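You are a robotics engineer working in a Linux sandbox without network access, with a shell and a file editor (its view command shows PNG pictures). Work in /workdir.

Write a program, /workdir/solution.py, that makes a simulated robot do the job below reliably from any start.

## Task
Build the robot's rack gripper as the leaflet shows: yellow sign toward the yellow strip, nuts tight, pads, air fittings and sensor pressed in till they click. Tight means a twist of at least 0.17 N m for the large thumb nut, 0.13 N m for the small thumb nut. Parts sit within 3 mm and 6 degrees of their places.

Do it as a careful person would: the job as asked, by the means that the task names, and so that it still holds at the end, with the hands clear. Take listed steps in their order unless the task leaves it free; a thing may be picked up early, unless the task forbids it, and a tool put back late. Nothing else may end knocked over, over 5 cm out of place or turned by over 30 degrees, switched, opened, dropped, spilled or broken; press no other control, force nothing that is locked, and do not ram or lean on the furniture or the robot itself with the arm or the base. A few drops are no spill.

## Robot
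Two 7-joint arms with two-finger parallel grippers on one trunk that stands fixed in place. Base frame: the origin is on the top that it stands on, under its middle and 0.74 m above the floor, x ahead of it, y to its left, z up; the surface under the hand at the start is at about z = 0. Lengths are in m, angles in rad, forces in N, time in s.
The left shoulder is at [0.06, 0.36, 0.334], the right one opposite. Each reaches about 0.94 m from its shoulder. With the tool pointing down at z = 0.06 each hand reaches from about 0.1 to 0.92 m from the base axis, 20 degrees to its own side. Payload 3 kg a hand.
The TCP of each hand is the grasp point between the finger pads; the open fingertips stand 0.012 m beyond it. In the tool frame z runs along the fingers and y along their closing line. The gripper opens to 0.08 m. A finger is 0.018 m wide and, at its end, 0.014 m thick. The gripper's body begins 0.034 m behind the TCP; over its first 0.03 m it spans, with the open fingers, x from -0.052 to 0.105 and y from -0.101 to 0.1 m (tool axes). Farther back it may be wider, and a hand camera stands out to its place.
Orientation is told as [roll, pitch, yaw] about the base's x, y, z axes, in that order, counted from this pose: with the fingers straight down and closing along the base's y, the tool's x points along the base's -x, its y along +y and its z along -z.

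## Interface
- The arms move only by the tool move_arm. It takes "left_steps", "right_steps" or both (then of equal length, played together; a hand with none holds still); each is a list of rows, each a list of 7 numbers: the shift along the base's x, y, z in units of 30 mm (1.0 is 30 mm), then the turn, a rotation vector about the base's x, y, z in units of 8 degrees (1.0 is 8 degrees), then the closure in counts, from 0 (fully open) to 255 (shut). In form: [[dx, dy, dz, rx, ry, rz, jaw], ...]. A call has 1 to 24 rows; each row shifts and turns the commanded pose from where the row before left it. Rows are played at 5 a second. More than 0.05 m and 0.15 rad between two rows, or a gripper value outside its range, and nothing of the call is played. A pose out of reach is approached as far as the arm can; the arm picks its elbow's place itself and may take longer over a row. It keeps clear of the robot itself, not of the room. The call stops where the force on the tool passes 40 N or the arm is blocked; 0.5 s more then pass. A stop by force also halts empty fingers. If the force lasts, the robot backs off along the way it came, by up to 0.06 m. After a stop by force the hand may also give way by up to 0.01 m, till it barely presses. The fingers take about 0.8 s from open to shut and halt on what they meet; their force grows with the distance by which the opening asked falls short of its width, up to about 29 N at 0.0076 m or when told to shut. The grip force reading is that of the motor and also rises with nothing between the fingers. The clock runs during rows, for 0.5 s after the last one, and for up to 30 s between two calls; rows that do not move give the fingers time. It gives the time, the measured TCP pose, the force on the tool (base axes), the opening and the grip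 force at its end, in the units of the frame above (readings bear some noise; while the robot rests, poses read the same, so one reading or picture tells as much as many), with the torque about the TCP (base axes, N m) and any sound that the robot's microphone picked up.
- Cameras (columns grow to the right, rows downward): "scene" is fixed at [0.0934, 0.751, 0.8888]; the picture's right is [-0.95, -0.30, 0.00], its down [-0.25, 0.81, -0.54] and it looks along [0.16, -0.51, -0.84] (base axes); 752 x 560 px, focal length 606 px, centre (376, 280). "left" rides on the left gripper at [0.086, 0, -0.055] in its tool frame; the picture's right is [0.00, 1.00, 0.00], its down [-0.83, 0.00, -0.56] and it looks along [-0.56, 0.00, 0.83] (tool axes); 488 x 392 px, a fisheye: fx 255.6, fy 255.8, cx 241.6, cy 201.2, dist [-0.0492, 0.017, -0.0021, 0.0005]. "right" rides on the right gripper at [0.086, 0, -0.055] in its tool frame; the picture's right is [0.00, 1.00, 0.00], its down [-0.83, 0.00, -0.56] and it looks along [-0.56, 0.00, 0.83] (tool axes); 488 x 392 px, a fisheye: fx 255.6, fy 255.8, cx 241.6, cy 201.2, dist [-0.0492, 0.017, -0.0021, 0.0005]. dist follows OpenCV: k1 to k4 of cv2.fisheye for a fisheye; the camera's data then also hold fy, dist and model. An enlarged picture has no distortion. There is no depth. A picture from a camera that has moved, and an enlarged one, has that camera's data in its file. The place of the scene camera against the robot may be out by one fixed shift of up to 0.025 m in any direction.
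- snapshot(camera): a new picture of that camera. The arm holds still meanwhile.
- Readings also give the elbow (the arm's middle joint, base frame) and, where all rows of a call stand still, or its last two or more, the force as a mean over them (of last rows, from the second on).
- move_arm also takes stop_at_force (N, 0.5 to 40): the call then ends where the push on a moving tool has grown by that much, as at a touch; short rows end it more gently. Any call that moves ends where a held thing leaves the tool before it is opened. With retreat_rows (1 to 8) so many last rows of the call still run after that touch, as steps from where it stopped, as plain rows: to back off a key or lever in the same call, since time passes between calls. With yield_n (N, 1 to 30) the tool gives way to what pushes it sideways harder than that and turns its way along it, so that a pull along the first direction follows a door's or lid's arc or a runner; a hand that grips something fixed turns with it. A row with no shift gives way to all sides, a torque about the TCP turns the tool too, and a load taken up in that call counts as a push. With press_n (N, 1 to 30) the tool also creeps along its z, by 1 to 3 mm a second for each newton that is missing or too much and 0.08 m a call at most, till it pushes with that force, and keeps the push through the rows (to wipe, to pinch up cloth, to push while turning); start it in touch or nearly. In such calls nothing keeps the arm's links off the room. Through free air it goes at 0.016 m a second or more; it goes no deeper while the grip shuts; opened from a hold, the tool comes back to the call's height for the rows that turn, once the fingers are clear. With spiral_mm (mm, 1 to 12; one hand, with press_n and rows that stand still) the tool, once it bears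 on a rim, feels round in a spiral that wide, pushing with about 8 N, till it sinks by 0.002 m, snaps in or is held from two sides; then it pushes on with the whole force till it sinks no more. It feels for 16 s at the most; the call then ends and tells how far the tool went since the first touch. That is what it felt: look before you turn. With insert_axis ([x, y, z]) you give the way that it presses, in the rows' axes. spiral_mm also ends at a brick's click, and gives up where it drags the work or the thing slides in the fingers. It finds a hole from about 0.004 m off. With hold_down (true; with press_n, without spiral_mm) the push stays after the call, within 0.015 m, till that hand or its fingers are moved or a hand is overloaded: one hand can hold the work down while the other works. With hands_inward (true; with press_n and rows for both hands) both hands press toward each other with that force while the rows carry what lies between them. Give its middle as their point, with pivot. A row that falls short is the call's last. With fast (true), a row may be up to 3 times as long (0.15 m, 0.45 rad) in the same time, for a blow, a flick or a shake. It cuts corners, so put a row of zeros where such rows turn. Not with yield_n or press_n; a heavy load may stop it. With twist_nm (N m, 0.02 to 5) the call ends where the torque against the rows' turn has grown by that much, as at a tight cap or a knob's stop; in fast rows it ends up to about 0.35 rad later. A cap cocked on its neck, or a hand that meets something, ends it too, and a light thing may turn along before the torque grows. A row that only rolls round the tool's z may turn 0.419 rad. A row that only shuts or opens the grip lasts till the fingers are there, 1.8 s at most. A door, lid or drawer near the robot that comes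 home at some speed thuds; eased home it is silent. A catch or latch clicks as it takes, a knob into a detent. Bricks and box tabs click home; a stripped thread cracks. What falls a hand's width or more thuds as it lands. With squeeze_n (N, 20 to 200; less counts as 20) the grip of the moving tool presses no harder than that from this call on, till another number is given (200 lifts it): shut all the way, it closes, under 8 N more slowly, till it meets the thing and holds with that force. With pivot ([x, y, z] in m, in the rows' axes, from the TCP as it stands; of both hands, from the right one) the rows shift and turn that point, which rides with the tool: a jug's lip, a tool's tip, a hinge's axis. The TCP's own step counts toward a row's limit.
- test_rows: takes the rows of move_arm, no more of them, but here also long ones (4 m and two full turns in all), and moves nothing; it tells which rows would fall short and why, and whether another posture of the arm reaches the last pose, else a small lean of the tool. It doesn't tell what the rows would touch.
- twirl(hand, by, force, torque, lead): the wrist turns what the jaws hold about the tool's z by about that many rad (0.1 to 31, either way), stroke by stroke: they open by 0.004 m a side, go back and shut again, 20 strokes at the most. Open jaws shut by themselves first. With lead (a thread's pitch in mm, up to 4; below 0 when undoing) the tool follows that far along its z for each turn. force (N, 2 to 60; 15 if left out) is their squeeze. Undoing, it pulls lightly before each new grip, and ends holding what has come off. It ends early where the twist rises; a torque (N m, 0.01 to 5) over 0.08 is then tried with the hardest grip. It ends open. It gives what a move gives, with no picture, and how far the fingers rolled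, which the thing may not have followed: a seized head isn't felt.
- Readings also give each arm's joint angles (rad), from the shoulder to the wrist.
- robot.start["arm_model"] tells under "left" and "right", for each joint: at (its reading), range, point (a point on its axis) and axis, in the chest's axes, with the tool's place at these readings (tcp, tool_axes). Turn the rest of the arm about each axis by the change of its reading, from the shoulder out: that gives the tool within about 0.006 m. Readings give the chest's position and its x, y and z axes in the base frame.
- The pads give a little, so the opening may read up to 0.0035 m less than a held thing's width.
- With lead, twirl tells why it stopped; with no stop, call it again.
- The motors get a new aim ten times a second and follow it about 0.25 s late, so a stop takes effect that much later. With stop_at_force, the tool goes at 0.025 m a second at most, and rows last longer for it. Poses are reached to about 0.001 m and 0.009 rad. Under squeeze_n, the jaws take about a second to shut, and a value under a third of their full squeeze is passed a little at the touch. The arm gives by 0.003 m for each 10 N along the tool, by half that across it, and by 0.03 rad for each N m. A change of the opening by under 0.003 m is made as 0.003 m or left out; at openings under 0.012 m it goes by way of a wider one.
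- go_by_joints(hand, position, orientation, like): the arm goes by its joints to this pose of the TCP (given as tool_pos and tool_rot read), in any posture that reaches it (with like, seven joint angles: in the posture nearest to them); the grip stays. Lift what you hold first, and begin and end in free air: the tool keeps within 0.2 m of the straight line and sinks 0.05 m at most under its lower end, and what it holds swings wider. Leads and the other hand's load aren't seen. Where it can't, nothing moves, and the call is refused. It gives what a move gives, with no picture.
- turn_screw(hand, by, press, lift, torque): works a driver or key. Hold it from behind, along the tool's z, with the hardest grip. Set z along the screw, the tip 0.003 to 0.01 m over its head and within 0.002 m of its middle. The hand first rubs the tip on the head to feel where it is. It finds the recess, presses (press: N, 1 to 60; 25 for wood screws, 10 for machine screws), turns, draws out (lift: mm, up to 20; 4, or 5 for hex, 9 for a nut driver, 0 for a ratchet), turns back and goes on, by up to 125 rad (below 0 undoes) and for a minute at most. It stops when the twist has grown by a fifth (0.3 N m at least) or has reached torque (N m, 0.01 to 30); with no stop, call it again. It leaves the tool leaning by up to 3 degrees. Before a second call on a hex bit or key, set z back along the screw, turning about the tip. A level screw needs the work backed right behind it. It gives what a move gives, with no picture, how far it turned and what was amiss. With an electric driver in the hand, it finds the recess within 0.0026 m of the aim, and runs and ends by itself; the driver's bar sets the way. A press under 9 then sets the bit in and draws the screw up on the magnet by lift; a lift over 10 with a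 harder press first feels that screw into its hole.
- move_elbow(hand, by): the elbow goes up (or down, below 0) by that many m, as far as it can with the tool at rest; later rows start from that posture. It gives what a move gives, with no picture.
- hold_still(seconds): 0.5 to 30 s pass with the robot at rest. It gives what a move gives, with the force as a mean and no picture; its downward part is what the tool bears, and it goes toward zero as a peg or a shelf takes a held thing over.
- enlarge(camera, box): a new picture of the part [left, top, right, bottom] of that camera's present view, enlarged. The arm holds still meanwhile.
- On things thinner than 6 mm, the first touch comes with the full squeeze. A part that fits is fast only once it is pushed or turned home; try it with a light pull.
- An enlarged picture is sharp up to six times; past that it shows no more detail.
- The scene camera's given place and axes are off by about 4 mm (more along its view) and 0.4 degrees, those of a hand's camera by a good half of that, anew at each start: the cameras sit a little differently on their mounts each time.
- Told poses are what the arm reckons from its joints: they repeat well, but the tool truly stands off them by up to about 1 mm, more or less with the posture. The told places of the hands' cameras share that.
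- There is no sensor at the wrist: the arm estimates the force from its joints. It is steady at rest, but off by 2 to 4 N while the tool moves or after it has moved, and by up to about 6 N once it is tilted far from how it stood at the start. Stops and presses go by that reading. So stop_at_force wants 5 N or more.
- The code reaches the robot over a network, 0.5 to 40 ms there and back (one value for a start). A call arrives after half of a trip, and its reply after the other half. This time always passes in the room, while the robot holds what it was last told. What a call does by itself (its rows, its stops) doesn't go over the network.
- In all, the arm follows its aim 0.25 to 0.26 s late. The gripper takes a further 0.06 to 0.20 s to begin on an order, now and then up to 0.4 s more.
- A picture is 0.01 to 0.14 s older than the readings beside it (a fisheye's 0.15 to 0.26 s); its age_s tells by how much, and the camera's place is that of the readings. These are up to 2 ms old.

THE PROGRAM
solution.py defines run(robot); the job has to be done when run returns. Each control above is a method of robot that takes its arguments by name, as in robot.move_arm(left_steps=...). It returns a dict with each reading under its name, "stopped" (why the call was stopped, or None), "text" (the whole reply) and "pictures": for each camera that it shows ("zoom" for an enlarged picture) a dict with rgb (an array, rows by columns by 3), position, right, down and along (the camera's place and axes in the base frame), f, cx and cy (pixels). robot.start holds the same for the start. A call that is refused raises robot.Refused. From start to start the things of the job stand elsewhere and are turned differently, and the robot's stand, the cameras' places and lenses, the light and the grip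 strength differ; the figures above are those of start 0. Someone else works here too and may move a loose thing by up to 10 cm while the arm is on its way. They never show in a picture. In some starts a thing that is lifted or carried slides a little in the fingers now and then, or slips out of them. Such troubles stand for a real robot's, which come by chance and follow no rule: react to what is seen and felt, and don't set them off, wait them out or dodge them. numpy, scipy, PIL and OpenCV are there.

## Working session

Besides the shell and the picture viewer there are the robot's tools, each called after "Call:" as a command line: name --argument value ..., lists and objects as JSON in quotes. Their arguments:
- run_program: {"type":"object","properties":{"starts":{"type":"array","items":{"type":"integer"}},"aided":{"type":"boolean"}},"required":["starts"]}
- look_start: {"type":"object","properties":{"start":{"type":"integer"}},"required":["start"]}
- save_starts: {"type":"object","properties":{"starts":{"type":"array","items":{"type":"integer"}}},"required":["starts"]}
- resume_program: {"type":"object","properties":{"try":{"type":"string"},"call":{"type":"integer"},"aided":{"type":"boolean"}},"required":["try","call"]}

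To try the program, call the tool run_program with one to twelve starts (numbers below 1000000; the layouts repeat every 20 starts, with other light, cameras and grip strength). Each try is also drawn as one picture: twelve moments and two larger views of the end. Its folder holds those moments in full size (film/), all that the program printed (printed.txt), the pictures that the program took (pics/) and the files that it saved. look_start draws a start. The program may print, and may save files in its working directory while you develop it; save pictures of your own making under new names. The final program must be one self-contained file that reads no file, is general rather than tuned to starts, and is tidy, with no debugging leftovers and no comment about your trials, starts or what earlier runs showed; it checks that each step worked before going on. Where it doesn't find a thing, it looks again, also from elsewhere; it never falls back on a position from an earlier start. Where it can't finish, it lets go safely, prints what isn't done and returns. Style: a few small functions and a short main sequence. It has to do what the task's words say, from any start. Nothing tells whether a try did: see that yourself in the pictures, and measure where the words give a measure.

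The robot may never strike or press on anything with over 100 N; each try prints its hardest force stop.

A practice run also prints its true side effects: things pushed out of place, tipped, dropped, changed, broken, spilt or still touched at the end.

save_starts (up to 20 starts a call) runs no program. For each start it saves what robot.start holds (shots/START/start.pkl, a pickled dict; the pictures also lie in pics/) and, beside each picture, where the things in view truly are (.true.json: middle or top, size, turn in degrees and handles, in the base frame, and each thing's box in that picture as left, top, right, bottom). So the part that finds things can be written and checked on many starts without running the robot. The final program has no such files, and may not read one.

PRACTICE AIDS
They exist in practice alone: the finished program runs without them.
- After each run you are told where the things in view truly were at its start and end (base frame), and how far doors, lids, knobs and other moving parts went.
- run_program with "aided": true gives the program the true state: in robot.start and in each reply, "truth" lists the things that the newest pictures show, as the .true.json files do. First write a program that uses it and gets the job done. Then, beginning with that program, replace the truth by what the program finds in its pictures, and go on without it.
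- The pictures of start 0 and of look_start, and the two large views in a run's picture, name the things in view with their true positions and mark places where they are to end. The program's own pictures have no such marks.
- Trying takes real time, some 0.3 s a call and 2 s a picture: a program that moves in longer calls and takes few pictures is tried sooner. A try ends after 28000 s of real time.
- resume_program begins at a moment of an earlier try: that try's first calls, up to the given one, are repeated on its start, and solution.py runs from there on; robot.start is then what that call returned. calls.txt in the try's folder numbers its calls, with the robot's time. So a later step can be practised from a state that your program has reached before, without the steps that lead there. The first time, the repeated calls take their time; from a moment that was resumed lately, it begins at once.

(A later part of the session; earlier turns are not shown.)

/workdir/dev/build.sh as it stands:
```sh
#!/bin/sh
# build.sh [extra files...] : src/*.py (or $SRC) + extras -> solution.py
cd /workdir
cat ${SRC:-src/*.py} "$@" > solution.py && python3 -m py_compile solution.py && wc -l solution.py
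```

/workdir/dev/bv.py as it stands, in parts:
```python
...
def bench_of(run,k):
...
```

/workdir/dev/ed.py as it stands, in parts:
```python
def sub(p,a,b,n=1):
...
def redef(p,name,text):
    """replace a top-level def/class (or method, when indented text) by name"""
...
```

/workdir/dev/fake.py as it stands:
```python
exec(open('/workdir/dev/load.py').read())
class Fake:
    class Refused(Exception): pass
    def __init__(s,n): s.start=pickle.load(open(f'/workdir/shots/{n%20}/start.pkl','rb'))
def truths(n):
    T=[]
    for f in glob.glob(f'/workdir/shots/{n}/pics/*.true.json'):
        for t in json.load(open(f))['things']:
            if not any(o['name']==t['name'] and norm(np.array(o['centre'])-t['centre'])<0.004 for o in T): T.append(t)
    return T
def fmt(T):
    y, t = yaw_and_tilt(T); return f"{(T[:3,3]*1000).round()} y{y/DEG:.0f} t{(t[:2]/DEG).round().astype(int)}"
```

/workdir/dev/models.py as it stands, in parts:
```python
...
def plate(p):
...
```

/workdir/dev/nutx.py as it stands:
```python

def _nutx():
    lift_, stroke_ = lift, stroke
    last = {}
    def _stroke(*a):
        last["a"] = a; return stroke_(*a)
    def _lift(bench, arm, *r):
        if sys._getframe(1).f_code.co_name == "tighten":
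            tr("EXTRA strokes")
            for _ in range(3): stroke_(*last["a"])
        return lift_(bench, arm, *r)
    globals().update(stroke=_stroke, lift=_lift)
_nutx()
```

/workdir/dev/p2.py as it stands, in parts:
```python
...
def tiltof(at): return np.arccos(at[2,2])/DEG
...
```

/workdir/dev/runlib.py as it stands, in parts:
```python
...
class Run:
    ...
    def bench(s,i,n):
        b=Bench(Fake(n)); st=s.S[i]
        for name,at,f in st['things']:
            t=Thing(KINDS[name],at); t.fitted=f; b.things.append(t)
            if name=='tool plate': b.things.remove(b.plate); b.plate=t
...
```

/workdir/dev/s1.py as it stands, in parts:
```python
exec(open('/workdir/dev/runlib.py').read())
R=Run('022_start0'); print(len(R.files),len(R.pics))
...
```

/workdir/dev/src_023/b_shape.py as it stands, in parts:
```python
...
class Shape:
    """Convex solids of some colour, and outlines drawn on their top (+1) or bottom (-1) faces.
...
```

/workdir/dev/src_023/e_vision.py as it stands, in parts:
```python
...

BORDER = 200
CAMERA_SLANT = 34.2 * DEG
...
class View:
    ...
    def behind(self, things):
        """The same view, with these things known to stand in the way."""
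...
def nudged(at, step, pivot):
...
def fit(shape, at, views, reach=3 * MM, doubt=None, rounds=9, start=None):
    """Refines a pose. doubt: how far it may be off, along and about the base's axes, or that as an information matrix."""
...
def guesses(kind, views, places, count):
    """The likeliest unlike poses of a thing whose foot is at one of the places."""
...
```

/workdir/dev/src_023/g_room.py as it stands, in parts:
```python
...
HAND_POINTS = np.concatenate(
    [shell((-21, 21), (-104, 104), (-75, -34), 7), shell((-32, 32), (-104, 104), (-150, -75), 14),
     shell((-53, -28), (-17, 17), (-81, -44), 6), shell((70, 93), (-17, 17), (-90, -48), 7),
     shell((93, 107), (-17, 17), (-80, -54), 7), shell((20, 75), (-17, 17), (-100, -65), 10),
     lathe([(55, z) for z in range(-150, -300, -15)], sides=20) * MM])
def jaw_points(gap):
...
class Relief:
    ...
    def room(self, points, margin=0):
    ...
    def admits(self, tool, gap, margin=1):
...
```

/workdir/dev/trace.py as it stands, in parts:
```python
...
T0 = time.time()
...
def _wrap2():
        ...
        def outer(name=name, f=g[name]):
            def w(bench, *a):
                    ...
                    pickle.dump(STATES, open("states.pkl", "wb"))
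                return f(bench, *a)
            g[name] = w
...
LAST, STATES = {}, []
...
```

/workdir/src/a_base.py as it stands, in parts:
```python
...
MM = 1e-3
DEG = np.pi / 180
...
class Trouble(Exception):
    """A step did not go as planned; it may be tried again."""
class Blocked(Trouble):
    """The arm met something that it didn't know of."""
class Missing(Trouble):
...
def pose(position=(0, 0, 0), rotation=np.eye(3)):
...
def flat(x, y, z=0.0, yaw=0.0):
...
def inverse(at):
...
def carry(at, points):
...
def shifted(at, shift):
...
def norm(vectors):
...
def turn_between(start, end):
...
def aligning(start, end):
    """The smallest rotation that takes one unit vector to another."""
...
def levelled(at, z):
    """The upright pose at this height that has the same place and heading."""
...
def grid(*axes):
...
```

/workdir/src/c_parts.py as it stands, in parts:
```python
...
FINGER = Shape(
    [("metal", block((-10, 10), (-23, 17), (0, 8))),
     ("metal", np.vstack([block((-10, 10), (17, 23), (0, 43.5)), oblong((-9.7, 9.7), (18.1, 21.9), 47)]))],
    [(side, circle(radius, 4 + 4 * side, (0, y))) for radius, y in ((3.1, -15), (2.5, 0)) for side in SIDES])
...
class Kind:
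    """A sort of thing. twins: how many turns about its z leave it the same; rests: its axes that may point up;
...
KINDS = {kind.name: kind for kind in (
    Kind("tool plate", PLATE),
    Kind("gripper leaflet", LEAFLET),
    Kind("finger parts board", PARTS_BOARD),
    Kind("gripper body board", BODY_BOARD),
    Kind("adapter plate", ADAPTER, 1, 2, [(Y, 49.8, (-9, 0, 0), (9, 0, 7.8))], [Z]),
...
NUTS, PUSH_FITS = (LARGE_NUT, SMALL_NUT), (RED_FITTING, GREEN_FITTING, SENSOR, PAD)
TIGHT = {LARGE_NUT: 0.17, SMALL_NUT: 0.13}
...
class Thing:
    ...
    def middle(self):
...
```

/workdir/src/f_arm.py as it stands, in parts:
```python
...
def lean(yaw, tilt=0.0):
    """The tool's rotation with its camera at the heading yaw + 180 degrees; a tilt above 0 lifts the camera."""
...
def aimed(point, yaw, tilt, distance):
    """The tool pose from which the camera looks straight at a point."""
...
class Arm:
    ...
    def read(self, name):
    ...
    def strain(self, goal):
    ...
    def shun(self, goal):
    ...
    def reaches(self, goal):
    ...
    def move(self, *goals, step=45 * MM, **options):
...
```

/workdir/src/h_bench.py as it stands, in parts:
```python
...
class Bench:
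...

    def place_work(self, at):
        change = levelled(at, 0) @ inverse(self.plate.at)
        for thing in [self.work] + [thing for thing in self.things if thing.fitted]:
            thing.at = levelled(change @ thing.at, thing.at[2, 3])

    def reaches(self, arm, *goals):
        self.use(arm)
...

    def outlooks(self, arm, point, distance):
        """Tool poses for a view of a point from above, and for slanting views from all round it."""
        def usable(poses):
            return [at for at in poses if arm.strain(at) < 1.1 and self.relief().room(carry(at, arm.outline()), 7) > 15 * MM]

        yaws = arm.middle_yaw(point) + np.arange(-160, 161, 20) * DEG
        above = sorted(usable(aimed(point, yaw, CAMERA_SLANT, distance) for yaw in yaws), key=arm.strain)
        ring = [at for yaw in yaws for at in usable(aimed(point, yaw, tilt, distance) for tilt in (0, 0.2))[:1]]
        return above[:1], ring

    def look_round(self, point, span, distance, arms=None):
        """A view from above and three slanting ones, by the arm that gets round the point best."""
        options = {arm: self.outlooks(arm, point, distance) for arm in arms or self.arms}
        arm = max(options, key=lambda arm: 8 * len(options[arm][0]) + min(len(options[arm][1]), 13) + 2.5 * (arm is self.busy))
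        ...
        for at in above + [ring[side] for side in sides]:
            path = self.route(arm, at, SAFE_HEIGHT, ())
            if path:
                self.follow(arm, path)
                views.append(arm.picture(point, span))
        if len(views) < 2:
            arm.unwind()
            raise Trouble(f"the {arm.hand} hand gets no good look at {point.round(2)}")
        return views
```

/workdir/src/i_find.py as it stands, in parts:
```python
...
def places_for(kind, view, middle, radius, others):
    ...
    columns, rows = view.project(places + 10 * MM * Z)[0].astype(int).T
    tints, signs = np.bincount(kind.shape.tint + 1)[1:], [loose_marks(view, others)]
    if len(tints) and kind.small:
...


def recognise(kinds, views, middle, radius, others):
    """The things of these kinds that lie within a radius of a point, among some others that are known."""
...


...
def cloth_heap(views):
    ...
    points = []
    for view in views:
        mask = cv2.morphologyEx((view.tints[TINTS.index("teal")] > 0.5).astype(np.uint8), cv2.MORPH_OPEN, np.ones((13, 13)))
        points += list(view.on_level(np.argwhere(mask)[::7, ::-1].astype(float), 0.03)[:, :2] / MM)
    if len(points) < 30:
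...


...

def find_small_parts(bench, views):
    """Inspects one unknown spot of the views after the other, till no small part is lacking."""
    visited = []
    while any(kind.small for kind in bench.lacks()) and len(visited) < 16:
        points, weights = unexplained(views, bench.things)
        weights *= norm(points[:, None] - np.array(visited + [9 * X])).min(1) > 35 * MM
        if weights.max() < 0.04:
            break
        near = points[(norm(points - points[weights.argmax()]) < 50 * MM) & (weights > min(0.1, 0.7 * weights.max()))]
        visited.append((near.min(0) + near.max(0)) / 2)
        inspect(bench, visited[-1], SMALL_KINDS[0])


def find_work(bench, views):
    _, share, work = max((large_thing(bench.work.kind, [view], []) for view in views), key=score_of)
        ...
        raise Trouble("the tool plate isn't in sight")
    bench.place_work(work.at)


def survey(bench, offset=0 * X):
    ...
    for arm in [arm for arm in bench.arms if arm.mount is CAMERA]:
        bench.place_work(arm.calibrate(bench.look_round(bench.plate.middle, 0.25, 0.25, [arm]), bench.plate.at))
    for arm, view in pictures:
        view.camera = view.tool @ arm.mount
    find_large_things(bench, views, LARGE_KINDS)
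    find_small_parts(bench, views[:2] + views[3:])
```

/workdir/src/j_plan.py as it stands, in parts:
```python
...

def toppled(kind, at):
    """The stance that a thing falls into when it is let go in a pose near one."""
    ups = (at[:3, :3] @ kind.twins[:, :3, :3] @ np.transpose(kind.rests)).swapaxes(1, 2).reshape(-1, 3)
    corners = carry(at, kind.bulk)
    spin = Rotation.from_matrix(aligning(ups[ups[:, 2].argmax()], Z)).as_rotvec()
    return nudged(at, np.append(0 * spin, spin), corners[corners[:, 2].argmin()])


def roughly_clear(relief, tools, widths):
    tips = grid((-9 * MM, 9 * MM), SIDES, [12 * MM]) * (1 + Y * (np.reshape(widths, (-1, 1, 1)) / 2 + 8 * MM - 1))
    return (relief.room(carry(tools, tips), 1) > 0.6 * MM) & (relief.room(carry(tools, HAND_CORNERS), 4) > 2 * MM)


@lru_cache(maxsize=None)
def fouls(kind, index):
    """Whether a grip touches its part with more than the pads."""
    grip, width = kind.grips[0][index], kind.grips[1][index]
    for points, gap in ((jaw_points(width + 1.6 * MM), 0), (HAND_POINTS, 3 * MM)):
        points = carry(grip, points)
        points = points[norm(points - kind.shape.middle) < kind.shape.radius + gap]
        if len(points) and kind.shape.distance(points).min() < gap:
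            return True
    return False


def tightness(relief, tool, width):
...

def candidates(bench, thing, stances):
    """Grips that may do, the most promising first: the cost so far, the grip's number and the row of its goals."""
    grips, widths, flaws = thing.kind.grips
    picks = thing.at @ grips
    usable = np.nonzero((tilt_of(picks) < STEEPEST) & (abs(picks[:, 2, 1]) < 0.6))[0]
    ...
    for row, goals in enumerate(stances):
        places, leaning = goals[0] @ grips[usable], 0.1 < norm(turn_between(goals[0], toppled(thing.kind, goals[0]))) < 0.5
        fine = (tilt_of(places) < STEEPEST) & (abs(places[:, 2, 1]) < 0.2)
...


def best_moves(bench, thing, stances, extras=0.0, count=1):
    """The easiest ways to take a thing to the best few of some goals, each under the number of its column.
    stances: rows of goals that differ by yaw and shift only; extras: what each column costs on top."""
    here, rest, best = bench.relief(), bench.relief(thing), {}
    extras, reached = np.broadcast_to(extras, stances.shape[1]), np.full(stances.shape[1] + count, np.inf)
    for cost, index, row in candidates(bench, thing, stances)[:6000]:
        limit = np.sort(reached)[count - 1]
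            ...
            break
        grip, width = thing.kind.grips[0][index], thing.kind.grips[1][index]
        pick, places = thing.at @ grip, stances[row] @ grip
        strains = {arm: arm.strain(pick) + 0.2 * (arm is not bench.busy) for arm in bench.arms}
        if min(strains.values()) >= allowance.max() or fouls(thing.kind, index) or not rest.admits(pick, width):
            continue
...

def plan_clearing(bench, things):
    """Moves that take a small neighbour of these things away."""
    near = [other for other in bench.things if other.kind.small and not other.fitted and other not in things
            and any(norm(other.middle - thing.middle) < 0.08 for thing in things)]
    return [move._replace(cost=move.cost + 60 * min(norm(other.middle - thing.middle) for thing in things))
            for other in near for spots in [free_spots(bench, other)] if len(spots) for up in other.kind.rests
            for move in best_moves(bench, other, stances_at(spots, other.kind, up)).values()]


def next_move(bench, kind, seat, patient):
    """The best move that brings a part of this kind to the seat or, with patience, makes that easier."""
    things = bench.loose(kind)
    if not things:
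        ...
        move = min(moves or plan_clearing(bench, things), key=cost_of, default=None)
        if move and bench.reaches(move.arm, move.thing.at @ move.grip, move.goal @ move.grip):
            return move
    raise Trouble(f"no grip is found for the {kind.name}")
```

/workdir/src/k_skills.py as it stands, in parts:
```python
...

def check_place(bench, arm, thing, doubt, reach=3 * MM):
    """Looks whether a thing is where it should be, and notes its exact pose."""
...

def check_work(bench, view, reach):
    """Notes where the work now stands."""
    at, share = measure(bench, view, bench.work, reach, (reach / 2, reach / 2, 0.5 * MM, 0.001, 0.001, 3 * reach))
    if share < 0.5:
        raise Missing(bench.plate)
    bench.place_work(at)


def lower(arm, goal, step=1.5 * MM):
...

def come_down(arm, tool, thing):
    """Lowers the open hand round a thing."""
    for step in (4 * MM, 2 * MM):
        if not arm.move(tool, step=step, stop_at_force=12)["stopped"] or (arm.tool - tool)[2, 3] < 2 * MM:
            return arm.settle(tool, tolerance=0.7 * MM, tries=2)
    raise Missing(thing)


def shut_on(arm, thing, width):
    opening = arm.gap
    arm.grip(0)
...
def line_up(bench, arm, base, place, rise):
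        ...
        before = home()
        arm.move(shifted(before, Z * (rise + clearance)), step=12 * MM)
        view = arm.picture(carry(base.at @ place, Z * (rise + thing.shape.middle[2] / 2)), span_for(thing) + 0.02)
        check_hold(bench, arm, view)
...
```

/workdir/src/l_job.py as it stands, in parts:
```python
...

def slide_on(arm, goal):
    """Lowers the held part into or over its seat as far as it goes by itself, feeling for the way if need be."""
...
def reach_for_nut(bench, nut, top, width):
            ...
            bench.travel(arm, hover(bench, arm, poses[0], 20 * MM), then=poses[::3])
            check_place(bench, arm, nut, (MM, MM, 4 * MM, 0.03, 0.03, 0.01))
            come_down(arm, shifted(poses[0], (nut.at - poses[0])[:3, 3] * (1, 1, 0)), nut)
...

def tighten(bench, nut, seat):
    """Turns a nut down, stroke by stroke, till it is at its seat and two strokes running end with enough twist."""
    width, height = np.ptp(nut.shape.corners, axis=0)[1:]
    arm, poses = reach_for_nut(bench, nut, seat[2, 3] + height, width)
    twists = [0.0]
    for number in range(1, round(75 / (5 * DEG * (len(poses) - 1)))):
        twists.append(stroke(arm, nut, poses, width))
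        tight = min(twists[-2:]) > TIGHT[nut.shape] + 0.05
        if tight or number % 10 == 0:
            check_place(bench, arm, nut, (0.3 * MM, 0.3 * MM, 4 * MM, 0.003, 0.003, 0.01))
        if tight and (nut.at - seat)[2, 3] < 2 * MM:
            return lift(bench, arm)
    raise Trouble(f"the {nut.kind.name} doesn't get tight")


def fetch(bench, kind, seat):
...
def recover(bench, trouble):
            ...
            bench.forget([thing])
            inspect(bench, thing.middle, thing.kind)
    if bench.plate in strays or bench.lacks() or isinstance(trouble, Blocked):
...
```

```bash
cd /workdir && cat > /tmp/e1.py <<'EOF'
exec(open('/workdir/dev/ed.py').read())
J='src/j_plan.py'
redef(J,'toppled','''
def toppled(kind, at):
    """The stance that a thing falls into when it is let go in a pose near one."""
    ups = (at[:3, :3] @ kind.twins[:, :3, :3] @ np.transpose(kind.rests)).swapaxes(1, 2).reshape(-1, 3)
    corners = carry(at, kind.bulk)
    spin = Rotation.from_matrix(aligning(ups[ups[:, 2].argmax()], Z)).as_rotvec()
    return nudged(at, np.append(0 * spin, spin * (norm(spin) < 0.5)), corners[corners[:, 2].argmin()])


def rough_grips(thing):
    """Pinches from all round on whatever then lies between the pads; they may turn the part a little as they shut."""
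    found = []
    for yaw, tilt in grid(np.arange(36) * 10 * DEG, (0, -0.6, 0.6)):
        grip = inverse(thing.at) @ pose(thing.middle, lean(yaw, tilt))
        for offset in grid(np.arange(-14, 15, 2), [0], (6.5, 9, 12)) * MM:
            points = carry(inverse(grip), thing.shape.cloud) + offset
            points = points[(abs(points[:, 0]) < 9.5 * MM) & (points[:, 2] < 12.5 * MM)]
            if len(points) > 20:
                low, high = points[:, 1].min(), points[:, 1].max()
                touches = np.array([points[abs(points[:, 1] - end) < MM, ::2].mean(0) for end in (low, high)])
                skew, margin = norm(touches[1] - touches[0]) / (high - low), ((9.5 * MM, 12.5 * MM) - abs(touches)).min()
                if skew < 0.5 and margin > 1.2 * MM and high - low < 50 * MM:
                    found.append((grip @ pose(Y * (low + high) / 2 - offset), high - low, 1 + 4 * skew + 3 * MM / margin))
    return [np.array(column) for column in zip(*found)]
''')
redef(J,'fouls','''
def fouls(kind, grip, width):
    """Whether a grip touches its part with more than the pads."""
    for points, gap in ((jaw_points(width + 1.6 * MM), 0), (HAND_POINTS, 3 * MM)):
        points = carry(grip, points)
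        points = points[norm(points - kind.shape.middle) < kind.shape.radius + gap]
        if len(points) and kind.shape.distance(points).min() < gap:
            return True
    return False
''')
sub(J,'@lru_cache(maxsize=None)\ndef fouls','def fouls')
sub(J,'def candidates(bench, thing, stances):','def candidates(bench, thing, stances, grips, widths, flaws):')
sub(J,'    grips, widths, flaws = thing.kind.grips\n','')
sub(J,'0.1 < norm(turn_between(goals[0], toppled(thing.kind, goals[0]))) < 0.5','norm(turn_between(goals[0], toppled(thing.kind, goals[0]))) > 0.1')
sub(J,'extras=0.0, count=1):','extras=0.0, count=1, grips=None):')
sub(J,'    here, rest, best = bench.relief(), bench.relief(thing), {}\n','    here, rest, grips, best = bench.relief(), bench.relief(thing), grips or thing.kind.grips, {}\n')
sub(J,'candidates(bench, thing, stances)[:6000]','candidates(bench, thing, stances, *grips)[:6000]')
sub(J,'thing.kind.grips[0][index], thing.kind.grips[1][index]','grips[0][index], grips[1][index]')
sub(J,'fouls(thing.kind, index) or not rest.admits(pick, width)','not rest.admits(pick, width) or fouls(thing.kind, grip, width)')
redef(J,'plan_clearing','''
def plan_clearing(bench, things):
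    """Moves that take one of these things, or else a small neighbour, into the open just as it lies."""
    moves = []
    for other in bench.things:
        distance = min(norm(other.middle - thing.middle) for thing in things)
        if other.kind.small and not other.fitted and distance < 0.08:
            stances = stances_at(free_spots(bench, other), other.kind, other.at[2, :3])
            for grips in (other.kind.grips, rough_grips(other)) if stances.size else ():
                moves += best_moves(bench, other, stances, 60 * distance, grips=grips).values()
    return moves
''')
sub(J,'''        if move and bench.reaches(move.arm, move.thing.at @ move.grip, move.goal @ move.grip):
            return move
''','''        if not move:
            break
        if bench.reaches(move.arm, move.thing.at @ move.grip, move.goal @ move.grip):
            return move
''')
EOF
python3 /tmp/e1.py && export OPENBLAS_NUM_THREADS=1 && time (echo 4 5 8 10 | xargs -P2 -n1 python3 dev/ps.py 2>&1 | cut -c1-200)
```

```text
5 cpu 41 arcs ['85 0.8', '40 1.5', '100 0.6', '100 0.6']
  red air fitt [r 3.1 t0>0 o10] [l 2.4 t45>-45 o16] 6s
  gripper body [r 2.3 t-20>-20 o16] 7s
  small thumb  [r 1.7 t-30>30 o10] [r 0.0 t0>0 o16] 4s
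  finger pad   [r 2.1 t40>-30 o10]* [r 0.0 t0>0 o16] 6s
  finger pad   [l 3.6 t40>-30 o16]* [r 2.3 t40>-30 o16]* [r 0.0 t0>0 o16] 2s
4 cpu 46 arcs ['85 0.9', '40 1.6', '100 0.6', '100 0.6']
  red air fitt [finger pad r 3.6 t-1>-1 o16] [r 3.6 t0>0 o10]* [r 2.2 t45>-45 o16] 12s
  gripper body [l 1.4 t15>15 o16] 4s
  finger pad   [r 2.0 t40>-30 o16]* [r 0.0 t0>0 o16] 4s
  finger pad   [r 1.2 t-5>-5 o10] [r 3.5 t40>-30 o16]* [r 2.0 t40>-30 o16]* [r 0.0 t0>0 o16] 7s
8 cpu 40 arcs ['85 0.7', '40 1.5', '95 0.9', '105 0.7']
  gripper body [r 1.7 t-20>-20 o16] 4s
  finger pad   [r 2.9 t0>0 o10] [r 2.0 t40>-30 o16]* [r 0.0 t0>0 o16] 10s
  finger pad   [r 2.8 t0>0 o10] [r 3.0 t0>-25 o16] [r 2.0 t40>-30 o16]* [r 0.0 t0>0 o16] 4s
10 cpu 60 arcs ['85 0.7', '40 2.1', '100 0.6', '100 0.7']
  adapter plat [l 1.9 t5>5 o16] 3s
  gripper body [l 2.6 t-20>-20 o16] [r 0.4 t0>0 o16] 23s
  small thumb  [r 1.8 t40>-30 o10]* [r 0.0 t5>5 o16] 3s
  finger pad   [l 2.3 t39>-30 o16]* [r 0.2 t0>0 o16] 4s
  finger pad   [r 0.8 t0>0 o10] [r 3.6 t40>-30 o16]* [r 2.2 t40>-30 o16]* [r 0.2 t-10>-10 o16] 5s
real	1m49.105s
user	3m7.252s
sys	0m3.816s
```

```bash
cd /workdir && cat > /tmp/e1.py <<'EOF'
exec(open('/workdir/dev/ed.py').read())
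J,K,L,I,H='src/j_plan.py','src/k_skills.py','src/l_job.py','src/i_find.py','src/h_bench.py'
sub(J,'60 * distance','100 * distance')
redef(H,'place_work','''
    def place_work(self, at):
        change = levelled(at, at[2, 3]) @ inverse(self.plate.at)
        for thing in [self.work] + [thing for thing in self.things if thing.fitted]:
            thing.at = levelled(change @ thing.at, (change @ thing.at)[2, 3])
''')
redef(H,'outlooks','''
    def outlooks(self, arm, point, distance):
        """Tool poses for a view of a point from above, and for slanting views from all round it."""
        def usable(poses):
            return [at for at in poses if arm.strain(at) < 1.1 and self.relief().room(carry(at, arm.outline()), 7) > 15 * MM]

        yaws = arm.middle_yaw(point) + np.arange(-160, 161, 20) * DEG
        above = sorted(usable(aimed(point, yaw, CAMERA_SLANT, distance) for yaw in yaws), key=arm.strain)
        ring = [at for yaw in yaws for at in usable(aimed(point, yaw, tilt, distance) for tilt in (0, 0.2))[:1]]
        if len(ring) < 6:
            ring += usable(aimed(point, yaw, 1.1, distance + 0.05) for yaw in yaws)
        return above[:1], ring
''')
sub(H,'''        if len(views) < 2:
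            arm.unwind()
            raise Trouble(f"the {arm.hand} hand gets no good look at {point.round(2)}")
        return views''','''        return views''')
sub(H,'''            path = self.route(arm, at, SAFE_HEIGHT, ())
            if path:
                self.follow(arm, path)
                views.append(arm.picture(point, span))
''','''            path = self.route(arm, at, SAFE_HEIGHT, ())
            if path:
                self.follow(arm, path)
                views.append(arm.picture(point, span))
            else:
                arm.shun(at)
''')
# finding
sub(I,'[loose_marks(view, others)]','[loose_marks(view, [other for other in others if not other.fitted])]')
redef(I,'recognise','''
def recognise(kinds, views, middle, radius, others, hints):
    """The things of these kinds that lie within a radius of a point, among some others that are known."""
    views, things = [view.behind([other for other in others if other.fitted]) for view in views], []
    found = [refined(hint.kind, hint.at, views, others) for hint in hints]
    for kind in kinds:
        places = places_for(kind, views[0], middle, radius + 5 * MM, others)
        found += [refined(kind, at, views, others) for at in guesses(kind, views, places, 12 if kind.small else 4)]
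    taken = [other for other in others if other.kind.small and other.shape is not FINGER]
    for _, share, thing in sorted(found, key=score_of, reverse=True):
        if share > 0.45 and not any(overlap(thing, other) for other in things + taken):
            _, share, thing = polished(thing, views, others)
            things += [thing] * bool(share > 0.56 and not any(overlap(thing, other) for other in things + taken))
    return [thing for thing in things if norm((thing.middle - middle)[:2]) < radius][:sum(kind.count for kind in kinds)]
''')
redef(I,'inspect','''
def inspect(bench, point, kind, hints=()):
    """Looks closely at a place from all sides, and notes what lies there: small parts, or else a thing of this kind."""
    kinds, radius, span = (SMALL_KINDS, 50 * MM, 0.15) if kind.small else ([kind], 40 * MM, 0.24)
    kinds = [kind for kind in kinds if len(bench.fitted(kind)) < kind.count]
    point = np.append(point[:2], min(0.7 * bench.relief().height(point, 6), 0.07) + 15 * MM)
    views = bench.look_round(point, span, 0.23 if kind.small else 0.26)
    if views:
        others = [thing for thing in bench.things if thing.fitted or thing.kind not in kinds]
        found = recognise(kinds, views, point, radius, others, hints)
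        bench.forget([old for old in bench.things if old not in others and (
            norm((old.middle - point)[:2]) < radius - 6 * MM or any(overlap(old, new) for new in found))])
        bench.things += found
''')
redef(I,'find_small_parts','''
def find_small_parts(bench, views):
    """Inspects one unknown spot of the views after the other, and then the work, till no small part is lacking."""
    visited, on_work = [], list(carry(bench.plate.at, grid(*[(-40 * MM, 40 * MM)] * 2, [0])))
    while any(kind.small for kind in bench.lacks()) and on_work:
        points, weights = unexplained(views, bench.things)
        weights *= norm(points[:, None] - np.array(visited + [9 * X])).min(1) > 35 * MM
        if weights.max() < 0.04 or len(visited) > 15:
            visited.append(on_work.pop())
        else:
            near = points[(norm(points - points[weights.argmax()]) < 50 * MM) & (weights > min(0.1, 0.7 * weights.max()))]
            visited.append((near.min(0) + near.max(0)) / 2)
        inspect(bench, visited[-1], SMALL_KINDS[0])
''')
sub(I,'''        bench.place_work(arm.calibrate(bench.look_round(bench.plate.middle, 0.25, 0.25, [arm]), bench.plate.at))
''','''        close_ups = bench.look_round(bench.plate.middle, 0.25, 0.25, [arm])
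        if len(close_ups) < 2:
            raise Trouble(f"the {arm.hand} hand gets no good look at the tool plate")
        bench.place_work(arm.calibrate(close_ups, bench.plate.at))
''')
# skills
redef(K,'check_place','''
def check_place(bench, arm, thing, doubt, reach=3 * MM, sinks=(0,)):
    """Looks whether a thing is where it should be, or lower by one of these depths, and notes its exact pose."""
    view = arm.picture(thing.middle, span_for(thing))
    fits = [measure(bench, view, thing, reach, doubt, shifted(thing.at, -Z * sink)) for sink in sinks]
    at, share = max(fits, key=lambda fit: fit[1])
    if share < 0.42:
        raise Missing(thing)
    thing.at = at
''')
redef(K,'check_work','''
def check_work(bench, view, reach):
    """Notes where the work now stands, as the arm that took this view reckons places."""
    at, share = measure(bench, view, bench.work, reach, (reach / 2, reach / 2, reach / 4, 0.001, 0.001, 3 * reach))
    if share < 0.4:
        raise Missing(bench.plate)
    bench.place_work(at)
''')
redef(K,'come_down','''
def come_down(arm, tool, thing):
    """Lowers the open hand round a thing."""
    for step in (4 * MM, 2 * MM):
        stopped = arm.move(tool, step=step, stop_at_force=12)["stopped"]
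        if (arm.tool - tool)[2, 3] < (2 if stopped else 4) * MM:
            return arm.settle(tool, tolerance=0.7 * MM, tries=2)
    arm.shun(tool)
    raise Missing(thing, "can't be reached as it lies")
''')
sub(K,'''        arm.move(shifted(before, Z * (rise + clearance)), step=12 * MM)
''','''        if arm.move(shifted(before, Z * (rise + clearance)), step=4 * MM, stop_at_force=15)["stopped"]:
            raise Blocked(f"something is in the way of the {thing.kind.name}")
''')
# job
sub(L,'def slide_on(','NUT_SINKS = np.arange(-2, 8, 1.5) * MM\n\n\ndef slide_on(')
sub(L,"check_place(bench, arm, nut, (MM, MM, 4 * MM, 0.03, 0.03, 0.01))","check_place(bench, arm, nut, (MM, MM, 4 * MM, 0.03, 0.03, 0.01), 2 * MM, NUT_SINKS)")
redef(L,'tighten','''
def tighten(bench, nut, seat):
    """Turns a nut down, stroke by stroke, till several strokes have ended with ample twist and it is at its seat."""
    width, height = np.ptp(nut.shape.corners, axis=0)[1:]
    arm, poses = reach_for_nut(bench, nut, seat[2, 3] + height, width)
    firm = 0
    for _ in range(round(75 / (5 * DEG * (len(poses) - 1)))):
        firm += stroke(arm, nut, poses, width) > TIGHT[nut.shape] + 0.05
        if firm == 4:
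            check_place(bench, arm, nut, (0.3 * MM, 0.3 * MM, 4 * MM, 0.003, 0.003, 0.01), 2 * MM, NUT_SINKS)
            if (nut.at - seat)[2, 3] < 2.5 * MM:
                return lift(bench, arm)
            firm = 0
    raise Trouble(f"the {nut.kind.name} doesn't get tight")
''')
sub(L,'''            inspect(bench, thing.middle, thing.kind)''','''            inspect(bench, thing.middle, thing.kind, [Thing(thing.kind, shifted(thing.at, -Z * sink * MM)) for sink in range(0, 24, 2)])''')
sub('dev/runlib.py','for name,at,f in st','for name,at,f,rec in st')
sub('dev/runlib.py','t=Thing(KINDS[name],at)',"t=Thing(KINDS.get(name) or (WALL if name=='wall' else Kind(name,Shape(*rec,spacing=10))),at)")
EOF
python3 /tmp/e1.py && cat > /tmp/t.py <<'EOF'
_n=__name__; __name__='x'; exec(open('/workdir/dev/runlib.py').read())
for name,n in (('024_start13',13),('024_start0',0),('024_start3',3),('024_start2',2)):
    R=Run(name)
    for i,s in enumerate(R.S):
        if s['step']!='recover': continue
        b=R.bench(i,n); nut=[t for t in b.things if t.shape in NUTS and not t.fitted and t.at[2,3]>0.03 and norm((t.at-b.plate.at)[:2,3])<.07]
        if not nut: continue
        nut=nut[0]; k=[j+1 for j,p in enumerate(R.pics) if p[2]>s['call']][0]
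        v=R.view(k-1); fits=[measure(b,v,nut,2*MM,(0.3*MM,0.3*MM,4*MM,.003,.003,.01),shifted(nut.at,-Z*d)) for d in NUT_SINKS]
        print(name,nut.kind.name,[(round(a[2,3]*1000,1),round(float(sh),2)) for a,sh in fits])
        V=[R.view(j) for j in range(k,k+4)]; b.forget([nut]); kinds=[k_ for k_ in SMALL_KINDS if len(b.fitted(k_))<k_.count]
        others=[t for t in b.things if t.fitted or t.kind not in kinds]; p=nut.middle; p=np.append(p[:2], min(0.7 * b.relief().height(p, 6), 0.07) + 15 * MM)
        for hints in ([],[Thing(nut.kind,shifted(nut.at,-Z*d*MM)) for d in range(0,24,2)]):
            t0=time.time(); F=recognise(kinds,V,p,.05,others,hints); print('  ',f'{time.time()-t0:.0f}s',[(t.kind.name,(t.at[:3,3]*1000).round(1),round(tiltof(t.at)),round(sighting(t,[v.behind([o for o in others if o.fitted]) for v in V],others).share,2)) for t in F],nut.at[:3,3]*1000)
        break
EOF
OPENBLAS_NUM_THREADS=1 python3 /tmp/t.py 2>&1 | sed 's/np.float64//g'
```

```text
024_start13 large thumb nut [((45.1), 0.39), ((44.0), 0.38), ((41.8), 0.42), ((40.9), 0.43), ((37.4), 0.9), ((37.4), 0.9), ((37.4), 0.9)]
   0s [] [357.17 266.49  43.38]
Traceback (most recent call last):
  File "/tmp/t.py", line 14, in <module>
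    t0=time.time(); F=recognise(kinds,V,p,.05,others,hints); print('  ',f'{time.time()-t0:.0f}s',[(t.kind.name,(t.at[:3,3]*1000).round(1),round(tiltof(t.at)),round(sighting(t,[v.behind([o for o in others if o.fitted]) for v in V],others).share,2)) for t in F],nut.at[:3,3]*1000)
                                                                                                                                                ^^^^^^
NameError: name 'tiltof' is not defined. Did you mean: 'tilt_of'?
```

```bash
cd /workdir && cat > /tmp/e1.py <<'EOF'
exec(open('/workdir/dev/ed.py').read())
I='src/i_find.py'
sub(I,'''    views, things = [view.behind([other for other in others if other.fitted]) for view in views], []
    found = [refined(hint.kind, hint.at, views, others) for hint in hints]
''','''    first, views = views[0], [view.behind([other for other in others if other.fitted]) for view in views]
    found, things = [refined(hint.kind, hint.at, views, others) for hint in hints], []
''')
sub(I,'places_for(kind, views[0], middle','places_for(kind, first, middle')
EOF
python3 /tmp/e1.py; sed -i 's/round(tiltof(t.at))/round(np.arccos(t.at[2,2])\/DEG)/' /tmp/t.py; OPENBLAS_NUM_THREADS=1 python3 /tmp/t.py 2>&1 | sed 's/np.float64//g'
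```

```text
024_start13 large thumb nut [((45.1), 0.39), ((44.0), 0.38), ((41.8), 0.42), ((40.9), 0.43), ((37.4), 0.9), ((37.4), 0.9), ((37.4), 0.9)]
   18s [('large thumb nut', array([356.6, 266.8,  37.4]), 1, (0.83))] [357.17 266.49  43.38]
   16s [('large thumb nut', array([356.6, 266.8,  37.4]), 1, (0.83))] [357.17 266.49  43.38]
024_start0 small thumb nut [((85.8), 0.39), ((85.3), 0.41), ((81.9), 0.92), ((81.9), 0.92), ((81.9), 0.92), ((78.8), 0.5), ((78.4), 0.51)]
   10s [('small thumb nut', array([362.3, 192.6,  81.9]), 1, (0.86))] [362.48 192.99  84.58]
   9s [('small thumb nut', array([362.3, 192.6,  81.9]), 1, (0.86))] [362.48 192.99  84.58]
024_start3 small thumb nut [((86.1), 0.35), ((84.4), 0.37), ((82.9), 0.43), ((82.3), 0.46), ((79.5), 0.68), ((79.5), 0.89), ((77.7), 0.46)]
   9s [('small thumb nut', array([303.8, 154.2,  79.3]), 1, (0.77))] [304.5  154.83  84.39]
   10s [('small thumb nut', array([303.8, 154.2,  79.3]), 1, (0.77))] [304.5  154.83  84.39]
024_start2 large thumb nut [((45.2), 0.43), ((43.6), 0.42), ((42.1), 0.45), ((40.9), 0.47), ((39.1), 0.47), ((37.0), 0.89), ((37.0), 0.89)]
   17s [('large thumb nut', array([302.2, 251.4,  37.3]), 1, (0.85))] [302.22 250.94  43.46]
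   15s [('large thumb nut', array([302.3, 251.4,  37.3]), 1, (0.85))] [302.22 250.94  43.46]
```

```bash
cd /workdir && cat > /tmp/e1.py <<'EOF'
exec(open('/workdir/dev/ed.py').read())
sub('src/e_vision.py','BORDER = 200','BORDER = 110')
sub('src/i_find.py','''    find_small_parts(bench, views[:2]''','''    for view in views:
        view.clue_maps.clear()
    find_small_parts(bench, views[:2]''')
EOF
python3 /tmp/e1.py; cat > /tmp/t.py <<'EOF'
_n=__name__; __name__='x'; exec(open('/workdir/dev/bv.py').read())
b=bench_of('024_start3',-1); b.forget([t for t in b.things if t.kind.small and not t.fitted])
k=KINDS['small thumb nut']; print('plate',b.plate.middle.round(2))
ys=np.arange(0.6,-0.45,-0.075); print('     ',' '.join(f'{y:7.2f}' for y in ys))
for x in (0.62,0.55,0.45,0.3,0.24,0.2,0.16,0.12,0.08):
    s=f'{x:.2f} '
    for y in ys:
        p=np.array([x,y,0]); z=b.relief().height(p,10)
        if z>0.03: s+='       #'; continue
        o=[b.outlooks(a,p+Z*(.015+.7*z),.23) for a in b.arms]; ab,ring=max(o,key=lambda o:8*len(o[0])+min(len(o[1]),13))
        t=Thing(k,flat(x,y,z)); b.things.append(t)
        m=best_moves(b,t,stances_at(free_spots(b,t),k,Z)); b.forget([t])
        s+=f" {len(ab)}+{len(ring):<2d}"+(f"{min(x.cost for x in m.values()):3.0f}" if m else '  X')
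    print(s,flush=True)
EOF
time OPENBLAS_NUM_THREADS=1 python3 /tmp/t.py
```

```text
plate [0.32 0.15 0.03]
         0.60    0.53    0.45    0.38    0.30    0.23    0.15    0.08    0.00   -0.07   -0.15   -0.22   -0.30   -0.37   -0.45
0.62  1+6   0 1+5   0 1+5   0 1+4   X       #       #       #       #       #       # 1+3   X 1+6   0 1+7   0 1+8   0 1+9   0
0.55  1+17  1 1+17  0 1+17  0 1+8   1       #       #       #       #       #       # 1+8   0 1+17  0 1+17  0 1+17  0 1+17  0
0.45  1+10  2 1+17  0 1+17  0 1+17  0 1+17  0 1+17  0 1+17  2 1+17  0 1+17  0 1+17  0 1+17  0 1+17  0 1+17  0 1+17  0 1+17  0
0.30  1+17  1 1+14  1 1+6   1 1+14  1 1+17  0       #       #       # 1+17  0 1+17  0 1+17  0 1+17  0 1+17  1 1+14  1 1+9   1
0.24  1+17  1 1+6   1 1+9   1 1+10  1 1+8   1 1+17  1 1+17  1 1+17  0 1+17  0 1+17  0 1+17  0 1+17  0 1+10  1 1+11  2 1+11  1
0.20  1+6   1 1+7   1 0+11  3 0+11  2 1+2   1 1+8   1 1+17  0 1+17  0 1+17  0 1+17  0 1+17  0 1+8   1 1+2   1 1+3   2 0+11  2
0.16  1+10  1 1+11  1 0+10  3 0+10  X 1+2   3 1+3   1 1+17  0 1+16  0 1+17  0 1+17  0 1+17  0 1+3   1 1+2   2 0+10  4 0+10  3
0.12  1+11  1 1+11  2 0+10  6       #       # 1+4   1 1+12  0 1+11  0 1+9   0 1+12  0 1+12  1 1+4   2       #       # 0+10  6
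0.08  1+11  1 0+11  2 0+10  X       #       # 1+5   2 1+10  1 1+7   0 1+9   1 1+7   1 1+10  1 1+5   2       #       # 0+10  X
real	3m32.469s
user	3m31.979s
sys	0m0.436s
```

```bash
cd /workdir && cat > /tmp/e1.py <<'EOF'
exec(open('/workdir/dev/ed.py').read())
sub('dev/trace.py','''                return f(bench, *a)''','''                LAST["tries"] = LAST.get("tries", 0) + (name == "recover")
                if LAST["tries"] > 4 or name == "recover" and time.time() - T0 > 3300: raise RuntimeError("dev cap")
                r = f(bench, *a)
                if name == "fasten": LAST["tries"] = 0
                return r''')
EOF
python3 /tmp/e1.py; dev/build.sh dev/trace.py dev/nutx.py
```

```text
1960 solution.py
```

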